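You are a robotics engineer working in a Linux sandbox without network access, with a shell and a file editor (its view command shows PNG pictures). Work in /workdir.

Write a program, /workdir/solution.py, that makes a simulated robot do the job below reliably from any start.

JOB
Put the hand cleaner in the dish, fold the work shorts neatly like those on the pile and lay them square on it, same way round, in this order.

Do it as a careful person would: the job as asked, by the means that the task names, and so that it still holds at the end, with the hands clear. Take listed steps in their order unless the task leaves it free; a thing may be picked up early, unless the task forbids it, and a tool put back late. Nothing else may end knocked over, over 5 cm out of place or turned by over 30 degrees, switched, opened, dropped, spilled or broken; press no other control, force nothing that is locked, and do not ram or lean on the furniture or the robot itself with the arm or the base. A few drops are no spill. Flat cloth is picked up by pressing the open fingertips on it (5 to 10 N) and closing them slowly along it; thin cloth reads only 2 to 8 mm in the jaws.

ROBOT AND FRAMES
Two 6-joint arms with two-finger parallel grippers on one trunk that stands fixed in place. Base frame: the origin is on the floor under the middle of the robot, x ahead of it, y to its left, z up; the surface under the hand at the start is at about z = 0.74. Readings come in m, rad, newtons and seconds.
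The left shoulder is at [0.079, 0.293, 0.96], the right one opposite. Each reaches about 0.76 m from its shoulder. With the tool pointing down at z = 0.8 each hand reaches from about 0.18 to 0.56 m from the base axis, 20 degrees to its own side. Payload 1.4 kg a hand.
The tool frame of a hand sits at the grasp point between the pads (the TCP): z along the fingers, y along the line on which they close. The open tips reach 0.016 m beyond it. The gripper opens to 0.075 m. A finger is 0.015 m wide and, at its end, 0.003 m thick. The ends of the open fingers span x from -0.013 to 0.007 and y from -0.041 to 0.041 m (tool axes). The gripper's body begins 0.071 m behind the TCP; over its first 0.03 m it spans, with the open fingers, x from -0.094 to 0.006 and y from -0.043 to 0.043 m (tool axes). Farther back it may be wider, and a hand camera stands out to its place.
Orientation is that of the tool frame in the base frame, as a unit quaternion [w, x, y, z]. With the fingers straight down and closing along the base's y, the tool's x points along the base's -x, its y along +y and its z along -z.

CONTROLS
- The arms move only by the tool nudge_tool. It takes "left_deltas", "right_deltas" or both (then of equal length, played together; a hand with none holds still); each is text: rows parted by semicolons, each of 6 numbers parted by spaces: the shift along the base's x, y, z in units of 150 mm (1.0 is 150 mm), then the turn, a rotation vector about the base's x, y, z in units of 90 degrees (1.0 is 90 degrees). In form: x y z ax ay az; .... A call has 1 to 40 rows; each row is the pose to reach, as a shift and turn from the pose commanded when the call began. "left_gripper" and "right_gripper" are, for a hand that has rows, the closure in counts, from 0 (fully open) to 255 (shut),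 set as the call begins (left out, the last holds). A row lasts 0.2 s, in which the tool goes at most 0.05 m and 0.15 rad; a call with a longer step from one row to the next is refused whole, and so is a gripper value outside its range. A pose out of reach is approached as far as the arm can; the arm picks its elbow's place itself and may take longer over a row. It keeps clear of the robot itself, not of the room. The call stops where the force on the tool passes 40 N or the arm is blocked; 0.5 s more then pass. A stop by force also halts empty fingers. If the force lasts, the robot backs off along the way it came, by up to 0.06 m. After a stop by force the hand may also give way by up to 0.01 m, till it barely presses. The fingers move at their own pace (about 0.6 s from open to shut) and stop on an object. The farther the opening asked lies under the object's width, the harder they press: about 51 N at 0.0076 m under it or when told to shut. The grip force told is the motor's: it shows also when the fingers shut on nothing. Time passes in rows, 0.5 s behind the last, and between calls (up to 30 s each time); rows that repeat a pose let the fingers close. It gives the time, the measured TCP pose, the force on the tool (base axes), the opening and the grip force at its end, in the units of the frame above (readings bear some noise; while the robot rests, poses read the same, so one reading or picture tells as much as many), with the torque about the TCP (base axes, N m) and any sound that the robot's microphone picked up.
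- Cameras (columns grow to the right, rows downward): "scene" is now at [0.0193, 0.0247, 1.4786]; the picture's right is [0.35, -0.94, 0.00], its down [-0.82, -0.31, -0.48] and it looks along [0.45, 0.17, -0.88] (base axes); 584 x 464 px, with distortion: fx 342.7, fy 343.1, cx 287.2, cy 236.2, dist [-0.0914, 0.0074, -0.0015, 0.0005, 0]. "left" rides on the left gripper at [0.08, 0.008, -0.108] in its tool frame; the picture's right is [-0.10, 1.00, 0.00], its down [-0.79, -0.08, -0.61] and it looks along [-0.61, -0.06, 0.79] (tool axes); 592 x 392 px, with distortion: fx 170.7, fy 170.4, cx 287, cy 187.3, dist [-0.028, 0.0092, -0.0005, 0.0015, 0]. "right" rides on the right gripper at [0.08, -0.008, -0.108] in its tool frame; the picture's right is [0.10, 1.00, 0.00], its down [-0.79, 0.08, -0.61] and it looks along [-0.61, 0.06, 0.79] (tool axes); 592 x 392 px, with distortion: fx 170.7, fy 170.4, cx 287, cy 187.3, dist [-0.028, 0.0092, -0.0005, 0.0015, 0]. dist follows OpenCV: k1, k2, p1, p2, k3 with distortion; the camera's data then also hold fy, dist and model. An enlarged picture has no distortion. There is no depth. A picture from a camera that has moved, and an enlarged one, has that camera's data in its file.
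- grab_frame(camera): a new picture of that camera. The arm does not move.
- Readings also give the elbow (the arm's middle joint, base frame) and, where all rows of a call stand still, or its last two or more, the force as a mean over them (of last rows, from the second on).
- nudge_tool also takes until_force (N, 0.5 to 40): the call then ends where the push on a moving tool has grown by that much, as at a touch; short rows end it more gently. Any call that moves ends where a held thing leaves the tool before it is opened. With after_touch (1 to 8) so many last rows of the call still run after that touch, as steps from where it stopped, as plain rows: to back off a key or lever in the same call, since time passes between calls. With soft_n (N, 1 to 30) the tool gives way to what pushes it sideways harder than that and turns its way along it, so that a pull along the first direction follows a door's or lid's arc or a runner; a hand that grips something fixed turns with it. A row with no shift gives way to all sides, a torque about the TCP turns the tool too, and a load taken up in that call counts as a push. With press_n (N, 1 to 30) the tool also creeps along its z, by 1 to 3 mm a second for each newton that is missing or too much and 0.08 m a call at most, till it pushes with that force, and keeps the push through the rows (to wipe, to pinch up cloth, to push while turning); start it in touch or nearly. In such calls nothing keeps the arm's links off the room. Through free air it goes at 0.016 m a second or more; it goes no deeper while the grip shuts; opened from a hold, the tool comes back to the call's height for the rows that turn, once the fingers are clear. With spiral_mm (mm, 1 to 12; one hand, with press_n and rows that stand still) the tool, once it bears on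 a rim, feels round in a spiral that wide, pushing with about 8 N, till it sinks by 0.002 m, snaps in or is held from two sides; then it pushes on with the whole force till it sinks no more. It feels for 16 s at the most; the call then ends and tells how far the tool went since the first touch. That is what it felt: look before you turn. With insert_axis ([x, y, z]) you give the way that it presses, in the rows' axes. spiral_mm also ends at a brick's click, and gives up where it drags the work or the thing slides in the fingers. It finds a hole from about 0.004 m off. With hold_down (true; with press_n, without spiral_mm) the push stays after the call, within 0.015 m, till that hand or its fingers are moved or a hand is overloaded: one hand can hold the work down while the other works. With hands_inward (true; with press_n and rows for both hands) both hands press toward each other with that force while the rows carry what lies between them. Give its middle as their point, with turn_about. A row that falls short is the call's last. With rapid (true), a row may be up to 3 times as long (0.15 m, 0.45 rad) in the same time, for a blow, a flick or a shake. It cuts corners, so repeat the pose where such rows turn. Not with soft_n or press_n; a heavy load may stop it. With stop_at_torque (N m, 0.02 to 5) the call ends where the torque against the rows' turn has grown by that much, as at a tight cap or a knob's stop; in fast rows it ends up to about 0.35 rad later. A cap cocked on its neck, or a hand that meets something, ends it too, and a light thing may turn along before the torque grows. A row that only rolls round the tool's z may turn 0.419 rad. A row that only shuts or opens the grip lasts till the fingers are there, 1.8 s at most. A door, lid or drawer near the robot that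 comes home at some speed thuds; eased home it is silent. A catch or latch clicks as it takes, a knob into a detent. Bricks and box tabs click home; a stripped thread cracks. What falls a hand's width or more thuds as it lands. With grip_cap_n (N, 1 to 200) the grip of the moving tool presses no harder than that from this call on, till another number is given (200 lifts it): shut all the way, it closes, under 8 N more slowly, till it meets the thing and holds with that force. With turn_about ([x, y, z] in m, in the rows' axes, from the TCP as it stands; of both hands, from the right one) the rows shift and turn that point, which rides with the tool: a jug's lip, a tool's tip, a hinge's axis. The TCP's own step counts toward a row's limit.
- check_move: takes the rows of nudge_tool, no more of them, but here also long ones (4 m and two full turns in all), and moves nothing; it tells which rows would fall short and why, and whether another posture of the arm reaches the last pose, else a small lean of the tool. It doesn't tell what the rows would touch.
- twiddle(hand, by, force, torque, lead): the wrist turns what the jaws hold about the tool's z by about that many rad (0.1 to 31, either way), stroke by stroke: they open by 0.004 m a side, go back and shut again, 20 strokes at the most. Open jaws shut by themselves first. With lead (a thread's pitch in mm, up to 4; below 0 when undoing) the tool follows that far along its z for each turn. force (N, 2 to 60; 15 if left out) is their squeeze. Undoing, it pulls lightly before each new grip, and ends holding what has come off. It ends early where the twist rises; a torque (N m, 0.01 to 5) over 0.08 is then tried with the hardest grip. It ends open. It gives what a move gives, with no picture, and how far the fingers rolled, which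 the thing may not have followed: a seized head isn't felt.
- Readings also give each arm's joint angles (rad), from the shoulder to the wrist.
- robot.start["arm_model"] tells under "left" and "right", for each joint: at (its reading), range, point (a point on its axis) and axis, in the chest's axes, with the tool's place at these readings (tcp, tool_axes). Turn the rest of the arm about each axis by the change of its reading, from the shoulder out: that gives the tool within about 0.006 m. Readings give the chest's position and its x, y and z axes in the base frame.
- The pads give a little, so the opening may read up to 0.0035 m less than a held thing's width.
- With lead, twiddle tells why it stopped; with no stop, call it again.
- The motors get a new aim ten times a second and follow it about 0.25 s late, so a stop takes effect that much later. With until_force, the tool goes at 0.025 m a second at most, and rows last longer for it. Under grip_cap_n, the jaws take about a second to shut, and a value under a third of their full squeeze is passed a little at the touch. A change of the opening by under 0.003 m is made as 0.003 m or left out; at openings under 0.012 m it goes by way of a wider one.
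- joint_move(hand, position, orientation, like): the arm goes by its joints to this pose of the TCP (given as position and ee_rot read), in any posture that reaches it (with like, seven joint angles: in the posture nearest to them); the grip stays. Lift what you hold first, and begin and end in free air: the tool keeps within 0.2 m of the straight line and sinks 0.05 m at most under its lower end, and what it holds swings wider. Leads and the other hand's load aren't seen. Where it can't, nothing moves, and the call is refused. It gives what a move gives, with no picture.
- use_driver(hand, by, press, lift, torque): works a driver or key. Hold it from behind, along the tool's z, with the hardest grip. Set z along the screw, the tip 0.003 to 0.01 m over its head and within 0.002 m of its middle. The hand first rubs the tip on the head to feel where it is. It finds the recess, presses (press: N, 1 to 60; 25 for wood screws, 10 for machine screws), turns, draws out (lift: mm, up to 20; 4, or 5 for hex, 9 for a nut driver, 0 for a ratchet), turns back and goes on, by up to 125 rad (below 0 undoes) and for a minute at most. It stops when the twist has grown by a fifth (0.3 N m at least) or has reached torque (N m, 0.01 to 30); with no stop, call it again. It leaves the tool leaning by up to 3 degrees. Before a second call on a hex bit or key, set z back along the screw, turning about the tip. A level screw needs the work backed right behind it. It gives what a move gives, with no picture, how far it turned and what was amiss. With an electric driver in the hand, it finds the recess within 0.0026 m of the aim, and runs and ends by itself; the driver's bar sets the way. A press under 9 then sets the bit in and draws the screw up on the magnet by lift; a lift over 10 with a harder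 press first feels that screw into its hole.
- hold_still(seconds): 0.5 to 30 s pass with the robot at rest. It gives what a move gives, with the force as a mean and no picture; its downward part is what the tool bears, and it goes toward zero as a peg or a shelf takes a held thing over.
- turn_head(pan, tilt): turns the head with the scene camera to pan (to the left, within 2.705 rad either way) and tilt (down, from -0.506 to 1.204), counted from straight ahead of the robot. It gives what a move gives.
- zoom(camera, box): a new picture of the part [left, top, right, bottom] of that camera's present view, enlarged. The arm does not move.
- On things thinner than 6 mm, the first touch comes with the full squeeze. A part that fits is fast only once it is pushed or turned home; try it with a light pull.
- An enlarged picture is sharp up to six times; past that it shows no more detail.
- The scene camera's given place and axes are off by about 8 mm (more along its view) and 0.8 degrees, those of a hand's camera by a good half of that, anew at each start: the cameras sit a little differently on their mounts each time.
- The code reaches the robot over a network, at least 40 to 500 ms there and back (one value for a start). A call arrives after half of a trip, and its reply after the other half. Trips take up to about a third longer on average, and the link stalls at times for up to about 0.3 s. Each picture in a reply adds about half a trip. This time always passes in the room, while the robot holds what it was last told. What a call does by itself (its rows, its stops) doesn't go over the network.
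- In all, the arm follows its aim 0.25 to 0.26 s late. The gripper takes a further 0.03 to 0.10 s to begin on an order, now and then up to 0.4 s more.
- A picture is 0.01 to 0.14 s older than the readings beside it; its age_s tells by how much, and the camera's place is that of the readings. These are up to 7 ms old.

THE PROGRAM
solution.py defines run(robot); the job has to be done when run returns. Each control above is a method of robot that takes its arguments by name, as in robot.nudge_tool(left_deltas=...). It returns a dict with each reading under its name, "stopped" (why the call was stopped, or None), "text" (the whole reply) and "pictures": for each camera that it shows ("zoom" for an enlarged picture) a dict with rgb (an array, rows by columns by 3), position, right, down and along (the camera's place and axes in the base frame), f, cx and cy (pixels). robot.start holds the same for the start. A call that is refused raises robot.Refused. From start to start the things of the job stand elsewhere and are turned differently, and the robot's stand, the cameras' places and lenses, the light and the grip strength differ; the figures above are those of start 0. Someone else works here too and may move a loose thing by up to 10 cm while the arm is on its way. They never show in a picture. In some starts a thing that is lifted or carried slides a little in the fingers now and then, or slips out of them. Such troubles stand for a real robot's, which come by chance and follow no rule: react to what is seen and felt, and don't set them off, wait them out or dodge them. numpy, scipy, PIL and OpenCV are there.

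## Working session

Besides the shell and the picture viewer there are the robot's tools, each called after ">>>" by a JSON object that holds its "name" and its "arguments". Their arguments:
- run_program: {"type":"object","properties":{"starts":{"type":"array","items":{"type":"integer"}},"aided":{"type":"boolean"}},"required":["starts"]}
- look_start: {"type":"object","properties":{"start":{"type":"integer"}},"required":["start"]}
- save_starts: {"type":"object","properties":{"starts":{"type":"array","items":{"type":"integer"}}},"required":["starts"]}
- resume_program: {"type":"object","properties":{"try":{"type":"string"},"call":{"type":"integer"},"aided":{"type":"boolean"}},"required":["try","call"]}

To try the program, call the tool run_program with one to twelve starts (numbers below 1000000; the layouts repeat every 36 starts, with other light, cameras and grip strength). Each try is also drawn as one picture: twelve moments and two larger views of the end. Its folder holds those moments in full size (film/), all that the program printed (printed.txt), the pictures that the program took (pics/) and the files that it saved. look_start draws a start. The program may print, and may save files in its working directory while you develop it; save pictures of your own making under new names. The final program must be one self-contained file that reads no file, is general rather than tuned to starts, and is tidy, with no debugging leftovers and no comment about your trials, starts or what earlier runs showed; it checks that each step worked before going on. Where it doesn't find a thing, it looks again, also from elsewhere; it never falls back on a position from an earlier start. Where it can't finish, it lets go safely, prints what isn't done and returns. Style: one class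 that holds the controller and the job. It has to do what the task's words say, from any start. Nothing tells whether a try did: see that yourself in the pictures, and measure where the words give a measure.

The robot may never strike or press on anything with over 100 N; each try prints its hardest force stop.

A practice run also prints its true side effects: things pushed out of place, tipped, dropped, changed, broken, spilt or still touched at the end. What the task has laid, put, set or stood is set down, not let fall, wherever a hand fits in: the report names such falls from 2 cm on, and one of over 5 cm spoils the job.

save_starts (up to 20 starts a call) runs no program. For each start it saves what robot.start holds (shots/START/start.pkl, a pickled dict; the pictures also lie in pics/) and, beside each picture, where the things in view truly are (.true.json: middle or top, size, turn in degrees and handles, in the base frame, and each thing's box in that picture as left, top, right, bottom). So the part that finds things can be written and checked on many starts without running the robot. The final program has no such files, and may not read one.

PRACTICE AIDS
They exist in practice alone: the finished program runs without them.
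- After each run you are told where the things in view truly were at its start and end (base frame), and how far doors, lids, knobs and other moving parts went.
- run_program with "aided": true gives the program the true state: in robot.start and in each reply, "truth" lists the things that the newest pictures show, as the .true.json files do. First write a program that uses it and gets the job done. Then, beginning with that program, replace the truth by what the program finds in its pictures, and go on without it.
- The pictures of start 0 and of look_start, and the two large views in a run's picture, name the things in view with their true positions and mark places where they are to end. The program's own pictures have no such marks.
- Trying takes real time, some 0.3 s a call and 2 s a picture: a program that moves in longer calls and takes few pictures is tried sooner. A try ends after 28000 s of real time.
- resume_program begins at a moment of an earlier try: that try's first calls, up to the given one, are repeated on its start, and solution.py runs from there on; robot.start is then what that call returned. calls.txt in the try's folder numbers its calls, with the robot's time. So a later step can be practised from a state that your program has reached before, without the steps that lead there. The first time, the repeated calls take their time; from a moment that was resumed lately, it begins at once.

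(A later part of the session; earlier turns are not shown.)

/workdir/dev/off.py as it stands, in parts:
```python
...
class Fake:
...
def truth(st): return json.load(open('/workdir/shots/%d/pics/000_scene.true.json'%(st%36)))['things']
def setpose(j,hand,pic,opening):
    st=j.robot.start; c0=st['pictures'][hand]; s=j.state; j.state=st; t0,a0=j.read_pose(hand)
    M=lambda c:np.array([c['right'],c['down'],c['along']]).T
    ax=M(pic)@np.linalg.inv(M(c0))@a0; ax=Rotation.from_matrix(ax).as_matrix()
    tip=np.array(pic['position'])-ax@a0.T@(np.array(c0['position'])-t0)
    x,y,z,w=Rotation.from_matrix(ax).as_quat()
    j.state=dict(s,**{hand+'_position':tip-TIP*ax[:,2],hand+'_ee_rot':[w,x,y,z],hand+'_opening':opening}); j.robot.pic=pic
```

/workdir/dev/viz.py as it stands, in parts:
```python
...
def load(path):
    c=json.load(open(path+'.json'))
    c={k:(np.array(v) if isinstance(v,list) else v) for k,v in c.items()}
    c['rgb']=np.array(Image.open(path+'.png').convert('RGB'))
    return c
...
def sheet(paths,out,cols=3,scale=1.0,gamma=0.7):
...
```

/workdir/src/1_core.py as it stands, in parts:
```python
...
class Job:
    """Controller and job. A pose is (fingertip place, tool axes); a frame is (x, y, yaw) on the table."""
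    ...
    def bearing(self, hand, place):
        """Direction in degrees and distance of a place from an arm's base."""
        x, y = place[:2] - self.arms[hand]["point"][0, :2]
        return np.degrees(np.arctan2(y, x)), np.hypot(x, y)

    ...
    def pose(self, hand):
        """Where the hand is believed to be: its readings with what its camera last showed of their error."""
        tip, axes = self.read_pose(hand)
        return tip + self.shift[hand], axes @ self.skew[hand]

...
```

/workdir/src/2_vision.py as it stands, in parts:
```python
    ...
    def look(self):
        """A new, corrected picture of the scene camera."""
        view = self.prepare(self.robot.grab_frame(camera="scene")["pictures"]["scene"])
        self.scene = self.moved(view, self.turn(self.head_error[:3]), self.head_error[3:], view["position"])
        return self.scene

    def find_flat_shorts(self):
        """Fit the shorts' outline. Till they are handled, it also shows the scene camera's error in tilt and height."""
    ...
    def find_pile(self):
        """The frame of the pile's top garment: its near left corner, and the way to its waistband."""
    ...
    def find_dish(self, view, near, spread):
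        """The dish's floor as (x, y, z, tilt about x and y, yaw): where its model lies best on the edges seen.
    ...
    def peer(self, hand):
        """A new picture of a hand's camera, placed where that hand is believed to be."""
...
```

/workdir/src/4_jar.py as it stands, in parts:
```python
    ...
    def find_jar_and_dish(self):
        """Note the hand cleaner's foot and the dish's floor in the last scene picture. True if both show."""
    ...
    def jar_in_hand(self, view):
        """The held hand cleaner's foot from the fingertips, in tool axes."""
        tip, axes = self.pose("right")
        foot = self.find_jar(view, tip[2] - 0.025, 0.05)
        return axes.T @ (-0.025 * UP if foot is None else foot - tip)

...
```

```bash
cd /workdir; sed -n 720,1090p solution.py
```

```text
            else:
                lower_rim = lower_rim or rims[1]
                lag = 2 * (rims[0] - lower_rim - HALVED_WAIST)
            if lag < 0.012 or not self.holds(["left"]):
                break
            u = max(u - min((lag - 0.006) / 1.3, 0.025), FLIP_AT - 0.04)
        self.unroll_hem(u, end)

    def unroll_hem(self, u, v):
        """Give the cloth slack, open the fingers a little and draw them off outwards, which lays the held edge flat."""
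        slack = {"left": self.hem_pose(u, v + 0.015, TABLE + 0.027)}
        self.move(slack, 0.08)
        self.settle(slack, 0.005)
        self.stay(slack, 2, 0.028)
        self.move({"left": [self.hem_pose(u + ahead, v - out, TABLE + height) for ahead, out, height in (
            (0, 0.035, 0.038), (0, 0.052, 0.08), (0.05, 0.052, 0.11))]}, 0.08)

    def halve_shorts(self):
        """Lay the left half of the shorts on the right one."""
        for opening, least in ((0.05, TWO_PLIES), (0.056, ONE_PLY), (0.06, ONE_PLY), (0.06, ONE_PLY)):
            width = self.half_width(FLIP_AT)
            end = opening - 0.002 - width
            landing = self.gauge({"left": self.hem_pose(0.1, end, CLOTH_TOP + 0.01)})
            self.shift["right"] = self.shift["left"]
            self.across = self.gauge(self.fold_grips())
            self.park(["right"])
            edge = self.sides(self.shorts, self.shorts_mask, [FLIP_AT])[0, 0]
            middle = (edge if abs(edge - width) > 0.004 else width) + BESIDE - opening / 2
            grip = {"left": (self.spot(self.shorts, FLIP_AT, middle, CLOTH_TOP), self.attitude(self.shorts[2]))}
            self.approach(grip)
            if not self.cloth_has_moved():
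                self.locate("left")
                self.pinch(grip, opening, 12)
                if self.holds(grip, least):
                    bunched = np.interp(self.opening("left"), [0.005, 0.009], [0, 0.012])
                    self.turn_over(middle, end - bunched, landing)
                    self.park()
                    if self.find_halved_shorts():
                        return True
                else:
                    self.move(self.above(grip, 0.012), 0.1)
                    self.stay(grip, 2, opening)
                    self.rise(grip, 0.06)
            if not self.survey():
                break
        return False

    def fold_grips(self):
        """The poses in which the hands pinch the halved shorts where they are to be folded across."""
        left, right = max(self.crease, -0.005) - 0.04, max(0, 1.4 * self.crease - 0.006) - 0.258
        left, right = (self.spot(self.shorts, FOLD_AT + u, v, CLOTH_TOP + 0.006)
                       for u, v in ((FOLD_SKEW, left), (-FOLD_SKEW, right)))
        stretch = np.interp(self.bearing("right", right)[1], [0.53, 0.59], [0, -28])
        return {"left": (left, self.attitude(self.shorts[2] - 90, 8, -1.5)),
                "right": (right, self.attitude(self.shorts[2] - 90, stretch, -1.5))}

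    def take_fold(self):
        """Pinch all plies of the halved shorts with both hands."""
        self.recall(self.across)
        for _ in range(4):
            goals = self.fold_grips()
            self.approach(goals)
            if not self.cloth_has_moved():
                break
            self.park()
            if not self.find_halved_shorts():
                return False
        for force in (15, 17, 19):
            self.pinch(goals, WIDE, force, even=True)
            self.rise(goals, 0.03, 0.1)
            goals = {hand: (tip + 0.006 * self.along(self.shorts[2] + 90) * (hand == "right"), axes)
                     for hand, (tip, axes) in goals.items() if not self.holds([hand], FOUR_PLIES)}
            if not goals:
                return True
            self.move(self.above(goals, 0.016), 0.1)
        return False

    def span(self, frame, z, lean, pitches):
        """Poses in which the hands hold the fold along a frame's v axis: taut, but not pulling against each other."""
        way = self.pose("left")[0] - self.pose("right")[0]
        whole, present = self.grips["left"][1] - self.grips["right"][1] + 0.004, np.linalg.norm(way)
        pull = min(-way @ self.state["left_ft_force"], way @ self.state["right_ft_force"]) / present
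        apart = np.clip(present + np.clip(0.001 * (5 - pull), -0.01, 0.004), whole - 0.04, whole)
        goals = {}
        for hand, v, pitch in zip(HANDS, (0, apart), pitches):
            height = self.pose(hand)[0][2]      # a hand that rests just over its height is not forced down
            place = self.spot(frame, 0, self.grips["left"][1] - v, height if 0 < height - z < 0.02 else z)
            goals[hand] = place, self.attitude(frame[2] - 90, pitch, lean)
        return goals

    def drape(self, target, pitch):
        """Lift the shorts till both ends hang from the fold, and lay them out on the pile from its far side."""
        start = self.shifted(self.shorts, np.mean([grip[0] for grip in self.grips.values()]))
        over = self.shifted(target, 0.18)
        way = [(start, 0.88, 10, 0), (start, 1.05, 45, 0), ((start + over) / 2, 1.05, 52, 0.5), (over, 1.05, 60, 1)]
        way += [(self.shifted(target, u), z, lean, 1) for u, z, lean in (
            (0.3, 1.05, 70), (0.3, 1.05, 70), (0.295, 1.0, 70), (0.265, 0.955, 65), (0.2, 0.915, 50), (0.14, 0.87, 35),
            (0.095, 0.825, 15))]
        for frame, z, lean, share in way:
            pitches = 8 + share * (pitch - 8), share * np.interp(z, [0.8, 0.95], [10, 0])
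            self.move(self.span(frame, z, lean, pitches), 0.15 if z > 1.04 else 0.1)
            if not self.holds(HANDS):
                return False
        return True

    def drag(self, frame, pitch):
        """Draw the fold to a frame just over the pile, the hands leant towards the robot as far as its body allows."""
        lean = self.lean_at(min(self.spot(frame, 0, self.grips[hand][1], 0)[0] for hand in HANDS))
        for _ in range(4):
            while lean > -20 and self.meets_body(self.span(frame, PILE_TOP + 0.025, lean, (pitch, 10))):
                lean -= 4
            goals = self.span(frame, PILE_TOP + 0.025, lean, (pitch, 10))
            if max(self.miss(hand, goal) for hand, goal in goals.items()) < 0.005:
                break
            if not self.move(goals, 0.06):
                lean = max(lean - 4, -22)

    @staticmethod
    def lean_at(x):
        """How far a hand low over the pile can lean towards the robot."""
        return np.interp(x, [0.18, 0.205, 0.24, 0.29], [-18, -3, 15, 35])

    def square_up(self, target, pitch):
        """Draw the shorts towards the robot till the waistband lies on the pile's far edge.

        The hand that draws further swings them to its side.
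        """
        goal, rest, left = np.array([0.066, 0.062]), 0.04, self.grips["left"][1]
        for _ in range(5):
            at_left = self.shifted(target, goal[0], left, np.degrees((goal[1] - goal[0]) / 0.22))
            self.drag(self.shifted(at_left, 0, -left), pitch)
            at = self.local(target, np.array([self.pose(hand)[0] for hand in HANDS]))[:, 0]
            beyond, aside = self.find_overhang() or (at - rest, 0)
            rest = at - beyond
            swing = np.clip(1.3 * aside, -0.008, 0.018)
            pulls = np.clip(beyond.mean() - abs(swing) / 2, 0, 0.018) + np.maximum([-swing, swing], 0)
            pulls = np.maximum(np.min([pulls, beyond + 0.012, at - 0.018], 0), 0)
            if pulls.max() < 0.005:
                break
            goal = at - pulls

    def smooth_fold(self, pitch):
        """Let go, tip the crests that the fingers leave over towards the robot, press them down and withdraw."""
        way, starts, ends = self.along(self.pile[2]), {}, {}
        for hand, tilt in zip(HANDS, (pitch, 10)):
            place = np.r_[self.pose(hand)[0][:2], PILE_TOP + 0.012] - 0.016 * way
            axes = self.attitude(self.pile[2] - 90, tilt, self.lean_at(place[0]) - 5)
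            starts[hand], ends[hand] = (place + 0.035 * way + 0.03 * UP, axes), (place, axes)
        self.rise(HANDS, -0.008, 0.06)
        if self.let_go(HANDS):
            self.move(self.above(starts, 0.02), 0.15, 0.004)
            self.settle(starts, 0.004)
            self.move(ends, 0.05)
            self.stay(HANDS, 4, press_n=8, insert_axis=[0, 0, -1])
            self.move({hand: (self.pose(hand)[0] + [0.008, 0, 0.07], self.pose(hand)[1]) for hand in HANDS}, 0.1)
        self.move({"left": (np.array([0.38, 0.1, 0.95]), self.attitude(-50, 20)),
                   "right": (self.pose("right")[0] + [0.08, 0.03, 0.08], self.attitude(-45, 10))})

    def top_is_askew(self):
        """Whether the top ply has slid back to the right, which shows as a step in the waistband's right end."""
        view = self.look()
        cloth = self.top_view(view, self.blue(view), PILE_TOP + 0.02) > 0.5
        far, near = self.sides(self.pile, cloth, [0.26, 0.23])[1]
        return far < -0.14 and near > -0.24 and far - near > 0.024

    def stroke_top(self):
        """Slide the top ply ahead and to the left under lightly pressed fingertips."""
        place = self.spot(self.pile, 0.17, -0.18, PILE_TOP + 0.012)
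        way = self.spot(self.pile, 0.218, -0.154, place[2]) - place
        goal = {"right": (place, self.attitude(self.bearing("right", place)[0], 10))}
        press = dict(press_n=4, insert_axis=[0, 0, -1])
        self.approach(goal)
        self.move(self.above(goal, 0.02), 0.1, 0.02)
        self.settle(self.above(goal, 0.018))
        self.move(goal, 0.04)
        self.stay(goal, 3, **press)
        tip, axes = self.read_pose("right")
        self.send({"right": [(tip + share * way, axes) for share in np.linspace(0.1, 1, 10)]}, **press)
        self.rise(goal, 0.07, 0.1)
        self.park()

    def lies_on_pile(self):
        """Whether the scene camera shows next to no cloth beyond the pile's edges."""
        view = self.look()
        cloth = np.all([self.top_view(view, self.blue(view), z) > 0.5 for z in (CLOTH_TOP, PILE_TOP + 0.025)], 0)
        off = np.abs(self.local(self.pile, GRID[cloth]) - [FOLDED_LENGTH / 2, -FOLDED_WIDTH / 2])
        return np.any(off > [FOLDED_LENGTH / 2 + 0.025, FOLDED_WIDTH / 2 + 0.025], 1).sum() < 20

    def stack_shorts(self):
        """Fold the halved shorts across and lay them on the pile."""
        if not self.take_fold():
            return False
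        target = self.shifted(self.pile, 0, FOLD_ROLL - self.crease - 0.006)
        reach = self.bearing("left", self.spot(target, 0.05, self.grips["left"][1], 0))[1]
        pitch = np.interp(reach, [0.46, 0.6], [15, 36])
        if not self.drape(target, pitch):
            return False
        self.square_up(target, pitch)
        self.smooth_fold(pitch)
        self.park()
        for _ in range(3):
            if not self.top_is_askew():
                break
            self.stroke_top()
        return self.lies_on_pile()

    # ------------------------------------------------------------ hand cleaner

    def find_jar_and_dish(self):
        """Note the hand cleaner's foot and the dish's floor in the last scene picture. True if both show."""
        self.jar = self.find_jar(self.scene, PILE_TOP, 1e-4)
        if self.jar is not None and not self.over_pile(self.jar, -0.005):
            self.jar = self.find_jar(self.scene, DISH_FLOOR, 1e-4)
        beyond = np.r_[self.spot(self.pile, 0.38, -0.03, DISH_FLOOR), 0, 0, 0]
        self.dish = self.find_dish(self.scene, beyond, [0.27, 0.27, 0.001, 0.005, 0.005, np.pi / 4])
        return self.jar is not None and self.dish is not None

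    @staticmethod
    def jar_grip(foot, axes, gap=0.0):
        """The right hand's pose at the hand cleaner, or at a gap behind and above it."""
        return {"right": (foot + (JAR_GRIP + 0.8 * gap) * UP + (TIP - 0.003 - gap) * axes[:, 2], axes)}

    def jar_attitude(self, foot, pitch):
        """Tool axes, at this pitch if possible, in which the right hand gets at the hand cleaner past the body."""
        bearing, distance = self.bearing("right", foot)
        least = np.interp(distance, [0.24, 0.38], [55, 0])
        choices = [self.attitude(bearing + side * (least + more), tilt)
                   for tilt in (pitch, pitch / 2, 0, -25) for side in (-1, 1) for more in (0, 20, 40)]
        for axes in choices:
            goal = self.jar_grip(foot - [0.01, 0, 0], axes)
            reached = self.feasible("right", [goal["right"]])[0][1]
            if np.linalg.norm(self.between(reached, axes)) < 0.1 and not self.meets_body(goal):
                return axes
        return self.attitude(0, -25)

    def take_jar(self, foot, pitch):
        """Grip the hand cleaner from above and behind, led by the hand's camera, and lift it off."""
        self.move({"right": (np.array([0.38, -0.31, 1.02]), self.attitude(0, 30))}, opening=WIDE)
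        if self.mount["right"] is None:     # the fingertips show best over the flat shorts
            self.move({"right": (np.array([0.38, -0.1, 0.95]), self.attitude(30))})
            self.peer("right")
        gap, axes = 0.06, self.jar_attitude(foot, pitch)
        for _ in range(8):
            goal = self.jar_grip(foot, axes, gap)
            self.move(goal, 0.2 if gap > 0.05 else 0.08)
            self.settle(goal, 0.003 + 0.1 * gap)
            seen = self.find_jar(self.peer("right"), foot[2], 0.03, np.inf if gap else 55)
            if seen is None and gap:        # with no gap, the robot or its shadow may hide it
                return False
            expected, foot = foot, foot if seen is None else seen
            if np.linalg.norm(foot - expected) > 0.014 + 0.4 * gap:
                self.rise(["right"], 0.1 - gap)
                gap, axes = 0.06, self.jar_attitude(foot, pitch)
            elif gap:
                gap = 0.035 if gap > 0.05 else 0
            else:
                self.stay(["right"], 3, 0.0)
                self.rise(["right"], 0.025, 0.08)
                return self.holds_jar()
        return False

    def holds_jar(self):
        return 0.04 < self.opening("right") < 0.062

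    def carry_jar(self, goal, axes, held, speed):
        """Take the hand cleaner's foot to a place in short legs, which keep the arm's sag small."""
        tip, start = self.pose("right")
        for pose in self.subdivide({"right": [(tip, start), (goal - axes @ held, axes)]}, 0.13, 1)["right"]:
            self.move({"right": pose}, speed)
            if not self.holds_jar():
                return False
        self.settle({"right": pose}, 0.004)
        return self.holds_jar()

    def jar_in_hand(self, view):
        """The held hand cleaner's foot from the fingertips, in tool axes."""
        tip, axes = self.pose("right")
        foot = self.find_jar(view, tip[2] - 0.025, 0.05)
        return axes.T @ (-0.025 * UP if foot is None else foot - tip)

    def stand_jar(self, dish, yaw, pitch):
        """Carry the hand cleaner low to the dish, aim anew by the hand's camera and set it on the dish's floor."""
        held = self.jar_in_hand(self.peer("right"))
        for _ in range(4):
            bearing, distance = self.bearing("right", dish)
            axes = self.attitude(bearing, pitch)
            short = np.interp(distance, [0.68, 0.71], [0, 0.006]) * self.along(bearing)
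            if not self.carry_jar(dish - short + 0.055 * UP, axes, held, 0.12):
                return False
            view, tip = self.peer("right"), self.pose("right")[0]
            held = self.jar_in_hand(view)
            seen = self.find_dish(view, np.r_[dish, 0, 0, yaw], [0.11, 0.11, 0.02, 0.06, 0.06, 0.2])
            if seen is None:
                return False
            expected, dish = dish, tip + self.turn(-seen[3:] * [1, 1, 0]) @ (seen[:3] - tip)
            if np.linalg.norm(dish - expected) > 0.035:
                continue
            if not self.carry_jar(dish - short + 0.028 * UP, axes, held, 0.06):
                return False
            for _ in range(2):
                self.move({"right": (dish - short - 0.005 * UP - axes @ held, axes)}, 0.04)
                tip, reached = self.pose("right")
                height = (tip + reached @ held - dish)[2]
                if height < 0.001:
                    break
            if height < 0.011:
                return True
            self.rise(["right"], 0.03)
        return False

    def put_jar_in_dish(self):
        """Take the hand cleaner to the dish; where that fails, stand it down again within easy reach and go on."""
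        tries = 6
        while self.survey(self.find_jar_and_dish):
            if np.linalg.norm(self.jar - self.dish[:3]) < 0.022:
                return True
            if not tries:
                break
            tries -= 1
            pitch = np.interp(self.bearing("right", self.dish)[1], [0.52, 0.6, 0.66, 0.71], [25, 35, 48, 58])
            if self.take_jar(self.jar, min(pitch, 50)):
                tip, axes = self.pose("right")
                upright = np.degrees(np.arcsin(-axes[2, 0])) > pitch - 14
                if not (upright and self.stand_jar(self.dish[:3], self.dish[5], pitch)) and self.holds_jar():
                    tip[0] = max(tip[0], 0.33)
                    self.move({"right": (tip + 0.01 * UP, axes)}, 0.1)
                    self.move({"right": (tip - 0.027 * UP, axes)}, 0.04)
            self.stay(["right"], 3, 0.07)
            tip, axes = self.pose("right")
            self.move({"right": (tip + 0.05 * UP - 0.05 * axes[:, 2], axes)}, 0.1)
        return False

    # --------------------------------------------------------------------- job

    def give_up(self):
        """Lower what the hands still hold to what lies under it, let go and take the hands clear."""
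        hands = [hand for hand in HANDS if self.state[hand + "_grip_force"] > 10 and self.holds([hand])]
        goals = {hand: self.pose(hand) for hand in hands}
        for tip, _ in goals.values():
            tip[2] = min(tip[2], 0.025 + (PILE_TOP if self.over_pile(tip, 0.02) else TABLE))
        if hands:
            self.move(goals, 0.08)
            self.let_go(hands)
        self.park()

    def run(self):
        steps = [(self.put_jar_in_dish, "putting the hand cleaner in the dish"),
                 (self.halve_shorts, "folding the shorts lengthwise"),
                 (self.stack_shorts, "folding the shorts across and laying them on the pile")]
        while steps:
            try:
                if not steps[0][0]():
                    break
            except self.robot.Refused as refusal:
                print("Refused:", refusal)
                break
            steps.pop(0)
        if steps:
            print("Not done: " + "; ".join(name for _, name in steps))
            self.give_up()
        else:
            print("Done.")


def run(robot):
    Job(robot).run()
```

```bash
cd /workdir; for d in runs/157_*; do echo $d $(wc -l < $d/calls.txt); done; cut -c1-110 runs/157_start1045/calls.txt | head -180
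```

```text
runs/157_start1036 115
runs/157_start1037 112
runs/157_start1038 129
runs/157_start1039 108
runs/157_start1040 104
runs/157_start1041 108
runs/157_start1042 107
runs/157_start1043 110
runs/157_start1044 104
runs/157_start1045 170
runs/157_start1046 109
runs/157_start1047 110
1 3.9 s nudge_tool
2 5.3 s turn_head
3 5.7 s grab_frame
4 8.9 s nudge_tool
5 9.3 s check_move
6 11.1 s nudge_tool
7 12.1 s nudge_tool
8 12.5 s grab_frame
9 13.9 s nudge_tool
10 14.2 s grab_frame
11 16.0 s nudge_tool
12 16.3 s grab_frame
13 18.1 s nudge_tool
14 19.3 s nudge_tool
15 19.6 s grab_frame
16 21.7 s nudge_tool
17 23.6 s nudge_tool
18 25.4 s nudge_tool
19 27.3 s nudge_tool
20 27.6 s grab_frame
21 33.7 s nudge_tool
22 35.5 s nudge_tool
23 37.1 s nudge_tool
24 38.9 s nudge_tool
25 42.0 s nudge_tool
26 43.3 s turn_head
27 43.6 s grab_frame
28 46.7 s nudge_tool
29 47.0 s check_move
30 48.9 s nudge_tool
31 49.2 s grab_frame
32 50.6 s nudge_tool
33 50.9 s grab_frame
34 52.8 s nudge_tool
35 53.8 s nudge_tool
36 54.1 s grab_frame
37 55.9 s nudge_tool
38 57.1 s nudge_tool
39 57.5 s grab_frame
40 59.5 s nudge_tool
41 61.3 s nudge_tool
42 63.1 s nudge_tool
43 65.0 s nudge_tool
44 65.3 s grab_frame
45 71.3 s nudge_tool
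46 73.1 s nudge_tool
47 74.7 s nudge_tool
48 76.5 s nudge_tool
49 79.6 s nudge_tool
50 80.9 s turn_head
51 81.2 s grab_frame
52 84.7 s nudge_tool
53 85.0 s check_move
54 86.9 s nudge_tool
55 87.2 s grab_frame
56 88.6 s nudge_tool
57 88.9 s grab_frame
58 90.7 s nudge_tool
59 91.0 s grab_frame
60 92.8 s nudge_tool
61 94.1 s nudge_tool
62 94.4 s grab_frame
63 96.6 s nudge_tool
64 98.5 s nudge_tool
65 100.3 s nudge_tool
66 102.1 s nudge_tool
67 103.2 s nudge_tool
68 103.5 s grab_frame
69 106.1 s nudge_tool
70 107.3 s nudge_tool
71 108.4 s nudge_tool
72 109.4 s nudge_tool
73 111.0 s nudge_tool
74 112.8 s nudge_tool
75 114.5 s nudge_tool
76 116.3 s nudge_tool
77 120.5 s nudge_tool
78 122.0 s turn_head
79 122.3 s grab_frame
80 127.4 s nudge_tool
81 127.7 s grab_frame
82 129.2 s nudge_tool
83 134.9 s nudge_tool
84 135.2 s grab_frame
85 135.8 s grab_frame
86 137.2 s nudge_tool
87 141.9 s nudge_tool
88 145.6 s nudge_tool
89 145.9 s grab_frame
90 146.4 s grab_frame
91 148.0 s nudge_tool
92 149.1 s nudge_tool
93 150.1 s nudge_tool
94 151.7 s nudge_tool
95 153.1 s nudge_tool
96 154.8 s nudge_tool
97 156.0 s nudge_tool
98 161.3 s nudge_tool
99 163.1 s nudge_tool
100 163.4 s grab_frame
101 164.8 s nudge_tool
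102 165.8 s nudge_tool
103 166.2 s grab_frame
104 167.4 s nudge_tool
105 167.7 s grab_frame
106 169.4 s nudge_tool
107 170.4 s nudge_tool
108 172.3 s nudge_tool
109 175.3 s nudge_tool
110 179.4 s nudge_tool
111 179.8 s grab_frame
112 185.2 s nudge_tool
113 185.6 s grab_frame
114 187.2 s nudge_tool
115 188.6 s nudge_tool
116 189.6 s nudge_tool
117 190.6 s nudge_tool
118 192.5 s nudge_tool
119 193.9 s nudge_tool
120 200.1 s nudge_tool
121 201.3 s nudge_tool
122 202.6 s nudge_tool
123 203.9 s nudge_tool
124 206.2 s nudge_tool
125 208.5 s nudge_tool
126 210.8 s nudge_tool
127 213.3 s nudge_tool
128 215.2 s nudge_tool
129 216.3 s nudge_tool
130 217.7 s nudge_tool
131 219.4 s nudge_tool
132 221.0 s nudge_tool
133 222.6 s nudge_tool
134 224.5 s nudge_tool
135 224.8 s check_move
136 226.7 s nudge_tool
137 227.0 s check_move
138 228.4 s nudge_tool
139 228.8 s check_move
140 229.1 s grab_frame
141 229.7 s check_move
142 231.1 s nudge_tool
143 231.4 s check_move
144 231.8 s grab_frame
145 232.3 s check_move
146 233.5 s nudge_tool
147 233.9 s check_move
148 234.2 s grab_frame
149 234.7 s check_move
150 236.0 s nudge_tool
151 236.3 s check_move
152 236.6 s grab_frame
153 237.2 s check_move
154 238.4 s nudge_tool
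155 238.7 s check_move
156 239.0 s grab_frame
157 240.3 s nudge_tool
158 242.7 s nudge_tool
159 244.5 s nudge_tool
160 245.8 s nudge_tool
161 247.0 s nudge_tool
162 248.0 s nudge_tool
163 249.2 s nudge_tool
164 251.6 s nudge_tool
165 253.2 s nudge_tool
166 254.9 s nudge_tool
167 257.2 s nudge_tool
168 260.9 s nudge_tool
169 261.2 s grab_frame
170 261.7 s grab_frame
```

View /workdir/runs/157_start1045/film.png

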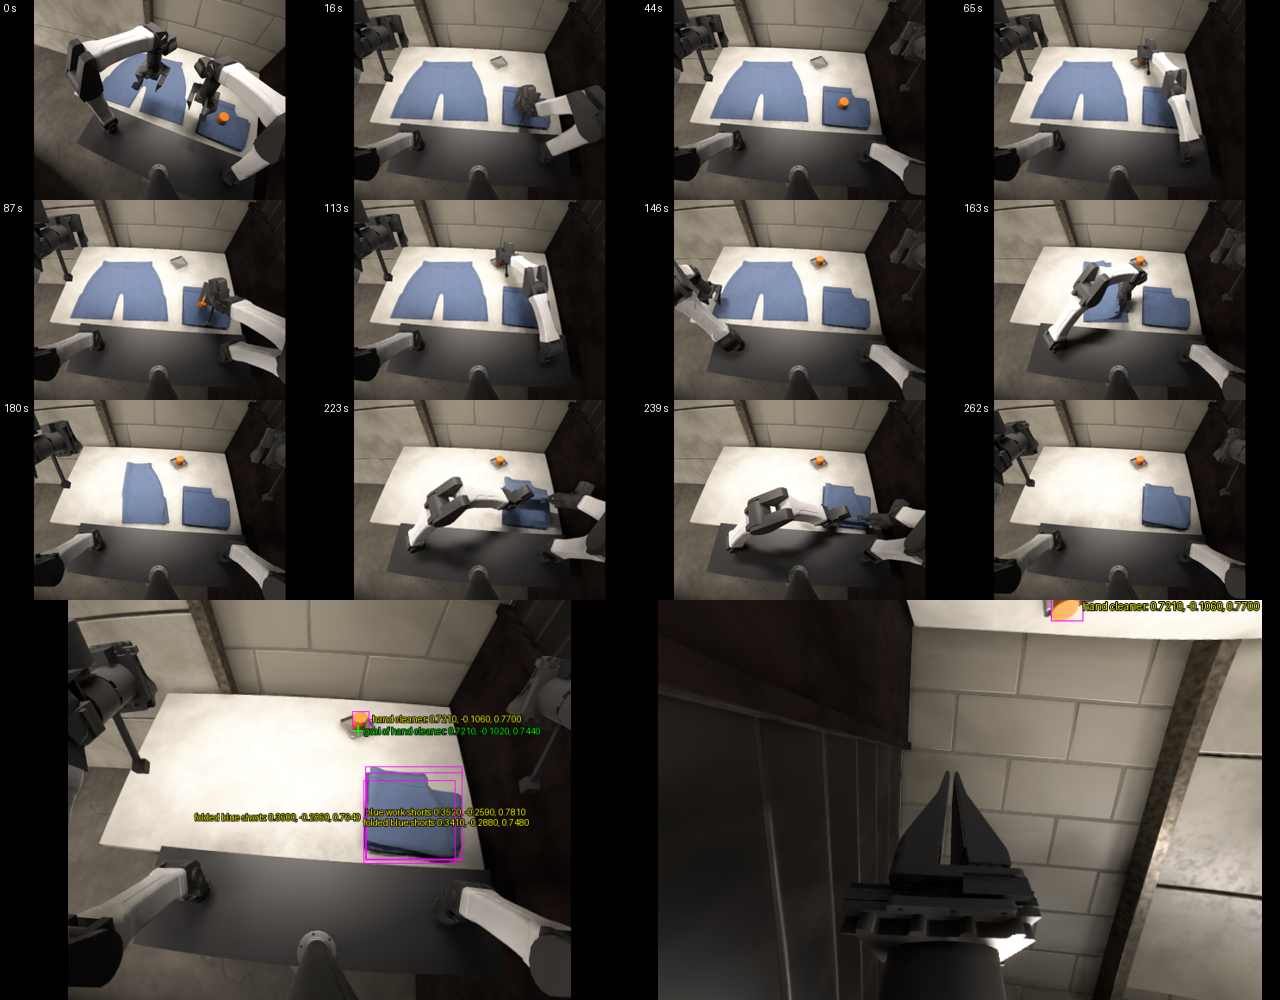

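```bash
cd /workdir; ls runs/157_start1045/pics | grep png | tr '\n' ' '; echo; ls runs/157_start1038/pics | grep png | tr '\n' ' '; echo; cut -d' ' -f1,4 runs/157_start1038/calls.txt | head -60 | tr '\n' ';'; echo; cat dev/off.py; ls dev; ls dev/src
```

```text
000_left.png 000_right.png 000_scene.png 004_scene.png 010_right.png 012_right.png 014_right.png 018_right.png 025_right.png 034_scene.png 039_right.png 041_right.png 044_right.png 048_right.png 055_right.png 064_scene.png 069_right.png 071_right.png 073_right.png 077_right.png 084_right.png 098_scene.png 100_left.png 104_left.png 105_right.png 111_scene.png 112_left.png 124_scene.png 127_scene.png 129_scene.png 136_scene.png 138_scene.png 168_scene.png 172_scene.png 176_scene.png 180_scene.png 184_scene.png 198_scene.png 199_scene.png 
000_left.png 000_right.png 000_scene.png 003_scene.png 008_right.png 010_right.png 014_right.png 017_right.png 022_right.png 034_scene.png 037_left.png 041_left.png 042_right.png 047_scene.png 048_left.png 058_scene.png 060_scene.png 062_scene.png 069_scene.png 072_scene.png 103_scene.png 109_scene.png 114_scene.png 118_scene.png 122_scene.png 137_scene.png 149_scene.png 150_scene.png 
1 nudge_tool;2 turn_head;3 grab_frame;4 nudge_tool;5 check_move;6 nudge_tool;7 grab_frame;8 nudge_tool;9 grab_frame;10 nudge_tool;11 nudge_tool;12 grab_frame;13 nudge_tool;14 nudge_tool;15 grab_frame;16 nudge_tool;17 nudge_tool;18 nudge_tool;19 grab_frame;20 nudge_tool;21 nudge_tool;22 nudge_tool;23 nudge_tool;24 nudge_tool;25 nudge_tool;26 nudge_tool;27 turn_head;28 grab_frame;29 nudge_tool;30 grab_frame;31 nudge_tool;32 nudge_tool;33 grab_frame;34 grab_frame;35 nudge_tool;36 nudge_tool;37 nudge_tool;38 grab_frame;39 grab_frame;40 nudge_tool;41 nudge_tool;42 nudge_tool;43 nudge_tool;44 nudge_tool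;45 nudge_tool;46 nudge_tool;47 grab_frame;48 nudge_tool;49 grab_frame;50 nudge_tool;51 grab_frame;52 nudge_tool;53 nudge_tool;54 nudge_tool;55 nudge_tool;56 nudge_tool;57 grab_frame;58 nudge_tool;59 grab_frame;60 nudge_tool;
import sys,glob,json,pickle,time; sys.path.insert(0,'/workdir/dev')
from viz import load,sheet,Image
exec(''.join(open(p).read() for p in sorted(glob.glob('/workdir/src/[1-9]_*.py'))))
class Fake:
    def __init__(s,st): s.start=pickle.load(open('/workdir/shots/%d/start.pkl'%(st%36),'rb')); s.pic=None
    def grab_frame(s,camera): return {'pictures':{camera:s.pic}}
def truth(st): return json.load(open('/workdir/shots/%d/pics/000_scene.true.json'%(st%36)))['things']
def setpose(j,hand,pic,opening):
    st=j.robot.start; c0=st['pictures'][hand]; s=j.state; j.state=st; t0,a0=j.read_pose(hand)
    M=lambda c:np.array([c['right'],c['down'],c['along']]).T
    ax=M(pic)@np.linalg.inv(M(c0))@a0; ax=Rotation.from_matrix(ax).as_matrix()
    tip=np.array(pic['position'])-ax@a0.T@(np.array(c0['position'])-t0)
    x,y,z,w=Rotation.from_matrix(ax).as_quat()
    j.state=dict(s,**{hand+'_position':tip-TIP*ax[:,2],hand+'_ee_rot':[w,x,y,z],hand+'_opening':opening}); j.robot.pic=pic
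base.py
build.sh
c1.py
cal.pkl
count
dishset.pkl
dishset.py
e1.py
e10.py
e11.py
e12.py
e13.py
e14.py
e15.py
e16.py
e17.py
e18.py
e19.py
e2.py
e20.py
e21.py
e22.py
e23.py
e24.py
e25.py
e26.py
e27.py
e28.py
e29.py
e3.py
e30.py
e31.py
e32.py
e33.py
e34.py
e35.py
e36.py
e37.py
e38.py
e39.py
e4.py
e40.py
e41.py
e5.py
e6.py
e7.py
e8.py
e9.py
expbase.py
f1.py
fin.py
final_129.py
k2.py
k3.py
k4.py
k5.py
k6.py
k7.py
kin.py
last.py
meas.py
off.py
p0.py
p1.py
p2.py
p3.py
p4.py
p5.py
p6.py
rebuild.py
res.py
s.py
show.py
src_030
src_057
src_068
src_106
src_111
src_120
src_129
src_156
src_157
state_1016.pkl
state_1023.pkl
sv.py
t1.py
t10.py
t11.py
t12.py
t13.py
t14.py
t15.py
t16.py
t17.py
t2.py
t3.py
t4.py
t43.py
t44.py
t45.py
t46.py
t47.py
t48.py
t49.py
t5.py
t50.py
t51.py
t52.py
t53.py
t54.py
t55.py
t56.py
t57.py
t58.py
t59.py
t6.py
t60.py
t61.py
t62.py
t63.py
t64.py
t65.py
t66.py
t67.py
t68.py
t69.py
t7.py
t70.py
t71.py
t72.py
t73.py
t8.py
t9.py
v1.py
v2.py
v3.py
v4.py
v5.py
viz.py
w1.py
w2.py
z.py
zs.py
zz.pyls: cannot access 'dev/src': No such file or directory
```

```bash
cd /workdir/dev; cat viz.py; cat > u1.py <<'EOF'
from off import *
d='/workdir/runs/157_start1045/pics/'
ims=[np.array(Image.open(d+n+'.png').convert('RGB')) for n in ('025_right','055_right','084_right')]
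ims.append(np.array(Image.open('/workdir/runs/157_start1038/pics/022_right.png').convert('RGB')))
sheet(ims,'/workdir/pics/a.png',2,1.5)
EOF
python u1.py; cat dishset.py; ls -la /workdir/src
```

```text
import numpy as np, cv2, json
from PIL import Image
def load(path):
    c=json.load(open(path+'.json'))
    c={k:(np.array(v) if isinstance(v,list) else v) for k,v in c.items()}
    c['rgb']=np.array(Image.open(path+'.png').convert('RGB'))
    return c
def proj(c,P):
    d=np.asarray(P,float)-c['position']
    z=d@c['along']; x=d@c['right']/z; y=d@c['down']/z
    if 'dist' in c:
        k1,k2,p1,p2,k3=c['dist']; r2=x*x+y*y; g=1+k1*r2+k2*r2**2+k3*r2**3
        x,y=x*g+2*p1*x*y+p2*(r2+2*x*x), y*g+p1*(r2+2*y*y)+2*p2*x*y
    return np.stack([c['f']*x+c['cx'], c.get('fy',c['f'])*y+c['cy']],-1)
def ray(c,uv):
    uv=np.asarray(uv,float).reshape(-1,1,2)
    K=np.array([[c['f'],0,c['cx']],[0,c.get('fy',c['f']),c['cy']],[0,0,1]])
    n=cv2.undistortPoints(uv,K,np.array(c.get('dist',np.zeros(5)),float)).reshape(-1,2)
    return n[:,:1]*c['right']+n[:,1:]*c['down']+c['along']
def back(c,uv,z):
    r=ray(c,uv); return c['position']+r*((z-c['position'][2])/r[:,2:])
def top(c,z=0.744,x=(0.1,1.0),y=(-0.65,0.8),res=0.00125,grid=True,gamma=0.7):
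    X,Y=np.meshgrid(np.arange(x[1],x[0],-res),np.arange(y[1],y[0],-res),indexing='ij')
    uv=proj(c,np.stack([X,Y,np.full_like(X,z)],-1)).astype(np.float32)
    im=cv2.remap(c['rgb'],uv[...,0],uv[...,1],cv2.INTER_LINEAR)
    im=(255*(im/255.)**gamma).astype(np.uint8)
    if grid:
        for gx in np.arange(np.ceil(x[0]*10),x[1]*10)/10:
            r=int(round((x[1]-gx)/res)); im[min(r,len(im)-1),::4]=(255,0,0); cv2.putText(im,'%.1f'%gx,(2,r-2),0,0.4,(255,255,0))
        for gy in np.arange(np.ceil(y[0]*10),y[1]*10)/10:
            r=int(round((y[1]-gy)/res)); im[::4,min(r,im.shape[1]-1)]=(255,0,0); cv2.putText(im,'%.1f'%gy,(r+2,12),0,0.4,(255,255,0))
    return im
def sheet(paths,out,cols=3,scale=1.0,gamma=0.7):
    ims=[(255*(np.array(Image.open(p).convert('RGB'))/255.)**gamma).astype(np.uint8) if isinstance(p,str) else p for p in paths]
    ims=[cv2.resize(i,None,fx=scale,fy=scale,interpolation=cv2.INTER_AREA) for i in ims]
    h=max(i.shape[0] for i in ims); w=max(i.shape[1] for i in ims)
    W=np.zeros((h*((len(ims)+cols-1)//cols),w*cols,3),np.uint8)
    for j,i in enumerate(ims):
        W[h*(j//cols):h*(j//cols)+i.shape[0],w*(j%cols):w*(j%cols)+i.shape[1]]=i
    Image.fromarray(W).save(out)
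from off import *
import re,os
seen={}; items=[]
for d in sorted(glob.glob('/workdir/runs/*'),reverse=True):
    m=re.search(r'(\d+)_start(\d+)',d)
    if not m or int(m.group(1))<30: continue
    st=int(m.group(2)); T=[t for t in truth(st) if t['name']=='dish']
    if seen.get(st,0)>=1 or not T: continue
    c=np.array(T[0].get('centre',T[0].get('top'))); 
    fs=sorted(glob.glob(d+'/pics/*_right.json'))
    for f in fs[1:]:
        p=json.load(open(f)); pos=np.array(p['position'])
        if np.linalg.norm(pos[:2]-c[:2])<0.17 and 0.80<pos[2]<0.90 and int(os.path.basename(f)[:3])<(90 if st==37 else 32):
            j=Job.__new__(Job); v=j.prepare(load(f[:-5])); B=j.blobs(j.orange(v),60)
            if B and B[0].sum()>2500 and np.argwhere(B[0]).mean(0)[0]>140:
                items.append((st,f[:-5],np.r_[c[:2],DISH_FLOOR],T[0]['yaw'])); seen[st]=seen.get(st,0)+1
print(len(items),sorted(i[0] for i in items)); pickle.dump(items,open('dishset.pkl','wb'))
total 80
drwxr-xr-x 2 agent agent  4096 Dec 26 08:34 .
drwxr-xr-x 9 agent agent  4096 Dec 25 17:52 ..
-rw-r--r-- 1 agent agent 13260 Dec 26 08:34 1_core.py
-rw-r--r-- 1 agent agent 17158 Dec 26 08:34 2_vision.py
-rw-r--r-- 1 agent agent 19407 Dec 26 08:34 3_cloth.py
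-rw-r--r-- 1 agent agent  6588 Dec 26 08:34 4_jar.py
-rw-r--r-- 1 agent agent  1271 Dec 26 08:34 5_run.py
-rw-r--r-- 1 agent agent    39 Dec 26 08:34 9_main.py
```

View /workdir/pics/a.png

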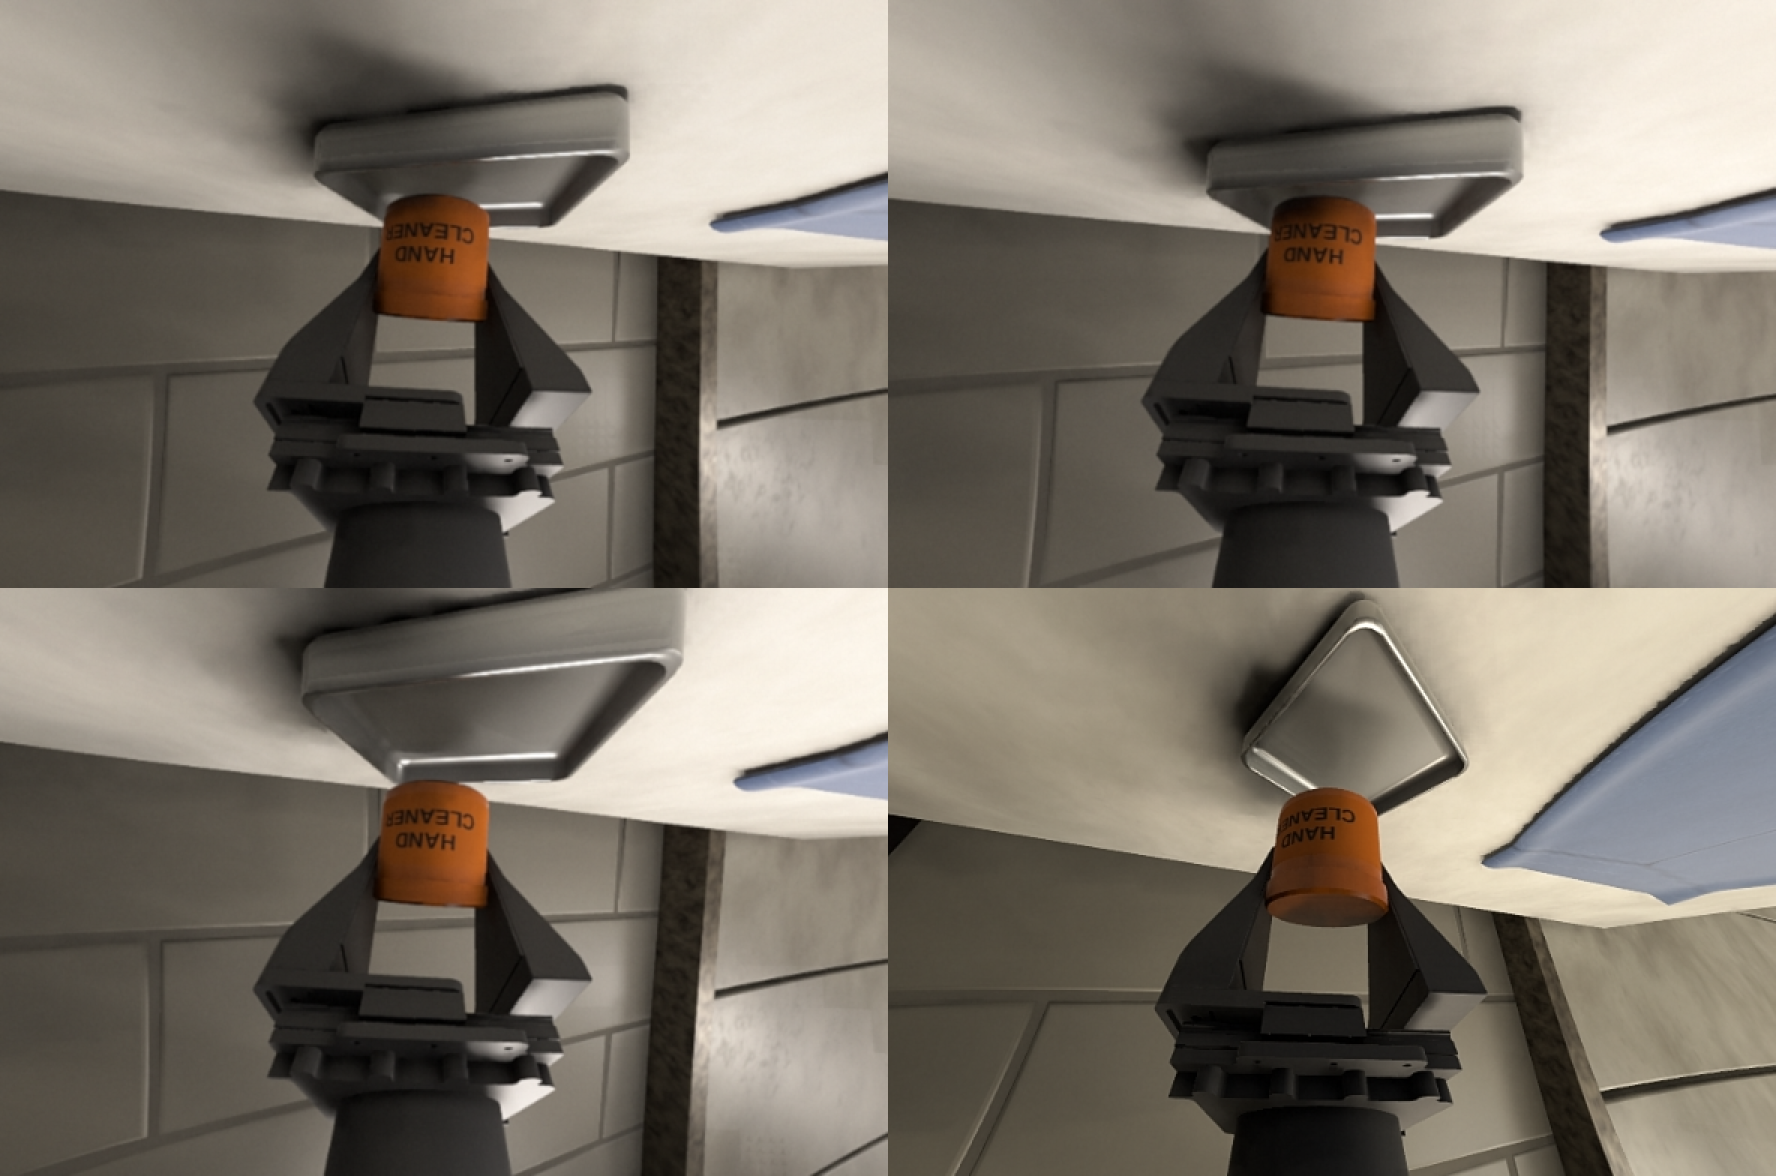

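```bash
cd /workdir/dev; cat > u2.py <<'EOF'
from off import *
import re
for st,names in ((1045,('025','055','084')),):
    d='/workdir/runs/157_start%d/pics/'%st
    T=[t for t in truth(st) if t['name']=='dish'][0]; print(T)
    j=Job(Fake(st)); j.robot.pic=load(d+'004_scene'); j.look(); j.find_flat_shorts(); j.find_pile(); j.find_jar_and_dish(); print(j.dish, j.bearing('right',j.dish))
    for n in names:
        p=load(d+n+'_right'); setpose(j,'right',p,0.05); v=j.peer('right'); tip,ax=j.pose('right')
        t=time.time(); s=j.find_dish(v,np.r_[j.dish[:3],0,0,j.dish[5]],[0.11,0.11,0.02,0.06,0.06,0.2])
        print(n,'cam',p['position'].round(3),'tip',tip.round(3),'pitch',np.degrees(np.arcsin(-ax[2,0])).round(1),'held',j.jar_in_hand(v).round(3),s,round(time.time()-t,1))
EOF
python u2.py; cat build.sh; sed -n 1,200p ../src/4_jar.py | grep -n "stand_jar" 
```

```text
{'name': 'dish', 'top': [0.721, -0.102, 0.744], 'size': [0.098, 0.088], 'yaw': -60.0}
[ 7.42315733e-01 -1.04589567e-01  7.44105804e-01 -2.38618285e-04
 -5.41289409e-04  2.10123821e+00] (np.float64(15.963597680376646), np.float64(0.7097875355110351))
025 cam [ 0.609 -0.155  0.82 ] tip [ 0.747 -0.108  0.823] pitch 58.0 held [ 0.037 -0.001 -0.003] None 0.7
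055 cam [ 0.614 -0.155  0.821] tip [ 0.752 -0.108  0.825] pitch 58.8 held [ 0.036 -0.    -0.003] None 0.7
084 cam [ 0.614 -0.155  0.82 ] tip [ 0.752 -0.107  0.824] pitch 58.8 held [ 0.039 -0.001 -0.004] [ 0.71543093 -0.10751518  0.75512718 -0.02909475 -0.05163689  5.264237  ] 0.8
#!/bin/bash
cd /workdir; cat src/[1-8]_*.py dev/expbase.py dev/$1.py > solution.py; python -m py_compile solution.py && echo built
76:    def stand_jar(self, dish, yaw, pitch):
119:                if not (upright and self.stand_jar(self.dish[:3], self.dish[5], pitch)) and self.holds_jar():
```

```bash
cd /workdir; for d in runs/129_* runs/156_* runs/157_*; do n=$(grep -n turn_head $d/calls.txt | cut -d: -f1 | tr '\n' ' '); echo $d $(wc -l < $d/calls.txt) : $n; done
```

```text
runs/129_start1012 133 : 2 26 51
runs/129_start1013 101 : 2 27
runs/129_start1014 103 : 2 26
runs/129_start1015 109 : 2 26
runs/129_start1016 117 : 2 24
runs/129_start1017 111 : 2 32
runs/129_start1018 108 : 2 28
runs/129_start1019 105 : 2 26
runs/129_start1020 110 : 2 27
runs/129_start1021 107 : 2 27
runs/129_start1022 110 : 2 27
runs/129_start1023 108 : 2 28
runs/156_start1024 111 : 2 27
runs/156_start1025 110 : 2 25
runs/156_start1026 109 : 2 29
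runs/156_start1027 112 : 2 32
runs/156_start1028 114 : 2 29
runs/156_start1029 120 : 2 31
runs/156_start1030 115 : 2 33
runs/156_start1031 115 : 2 33
runs/156_start1032 106 : 2 30
runs/156_start1033 113 : 2 32
runs/156_start1034 119 : 2 28
runs/156_start1035 109 : 2 28
runs/157_start1036 115 : 2 27
runs/157_start1037 112 : 2 28
runs/157_start1038 129 : 2 27
runs/157_start1039 108 : 2 29
runs/157_start1040 104 : 2 30
runs/157_start1041 108 : 2 25
runs/157_start1042 107 : 2 27
runs/157_start1043 110 : 2 28
runs/157_start1044 104 : 2 27
runs/157_start1045 170 : 2 26 50 78
runs/157_start1046 109 : 2 29
runs/157_start1047 110 : 2 27
```

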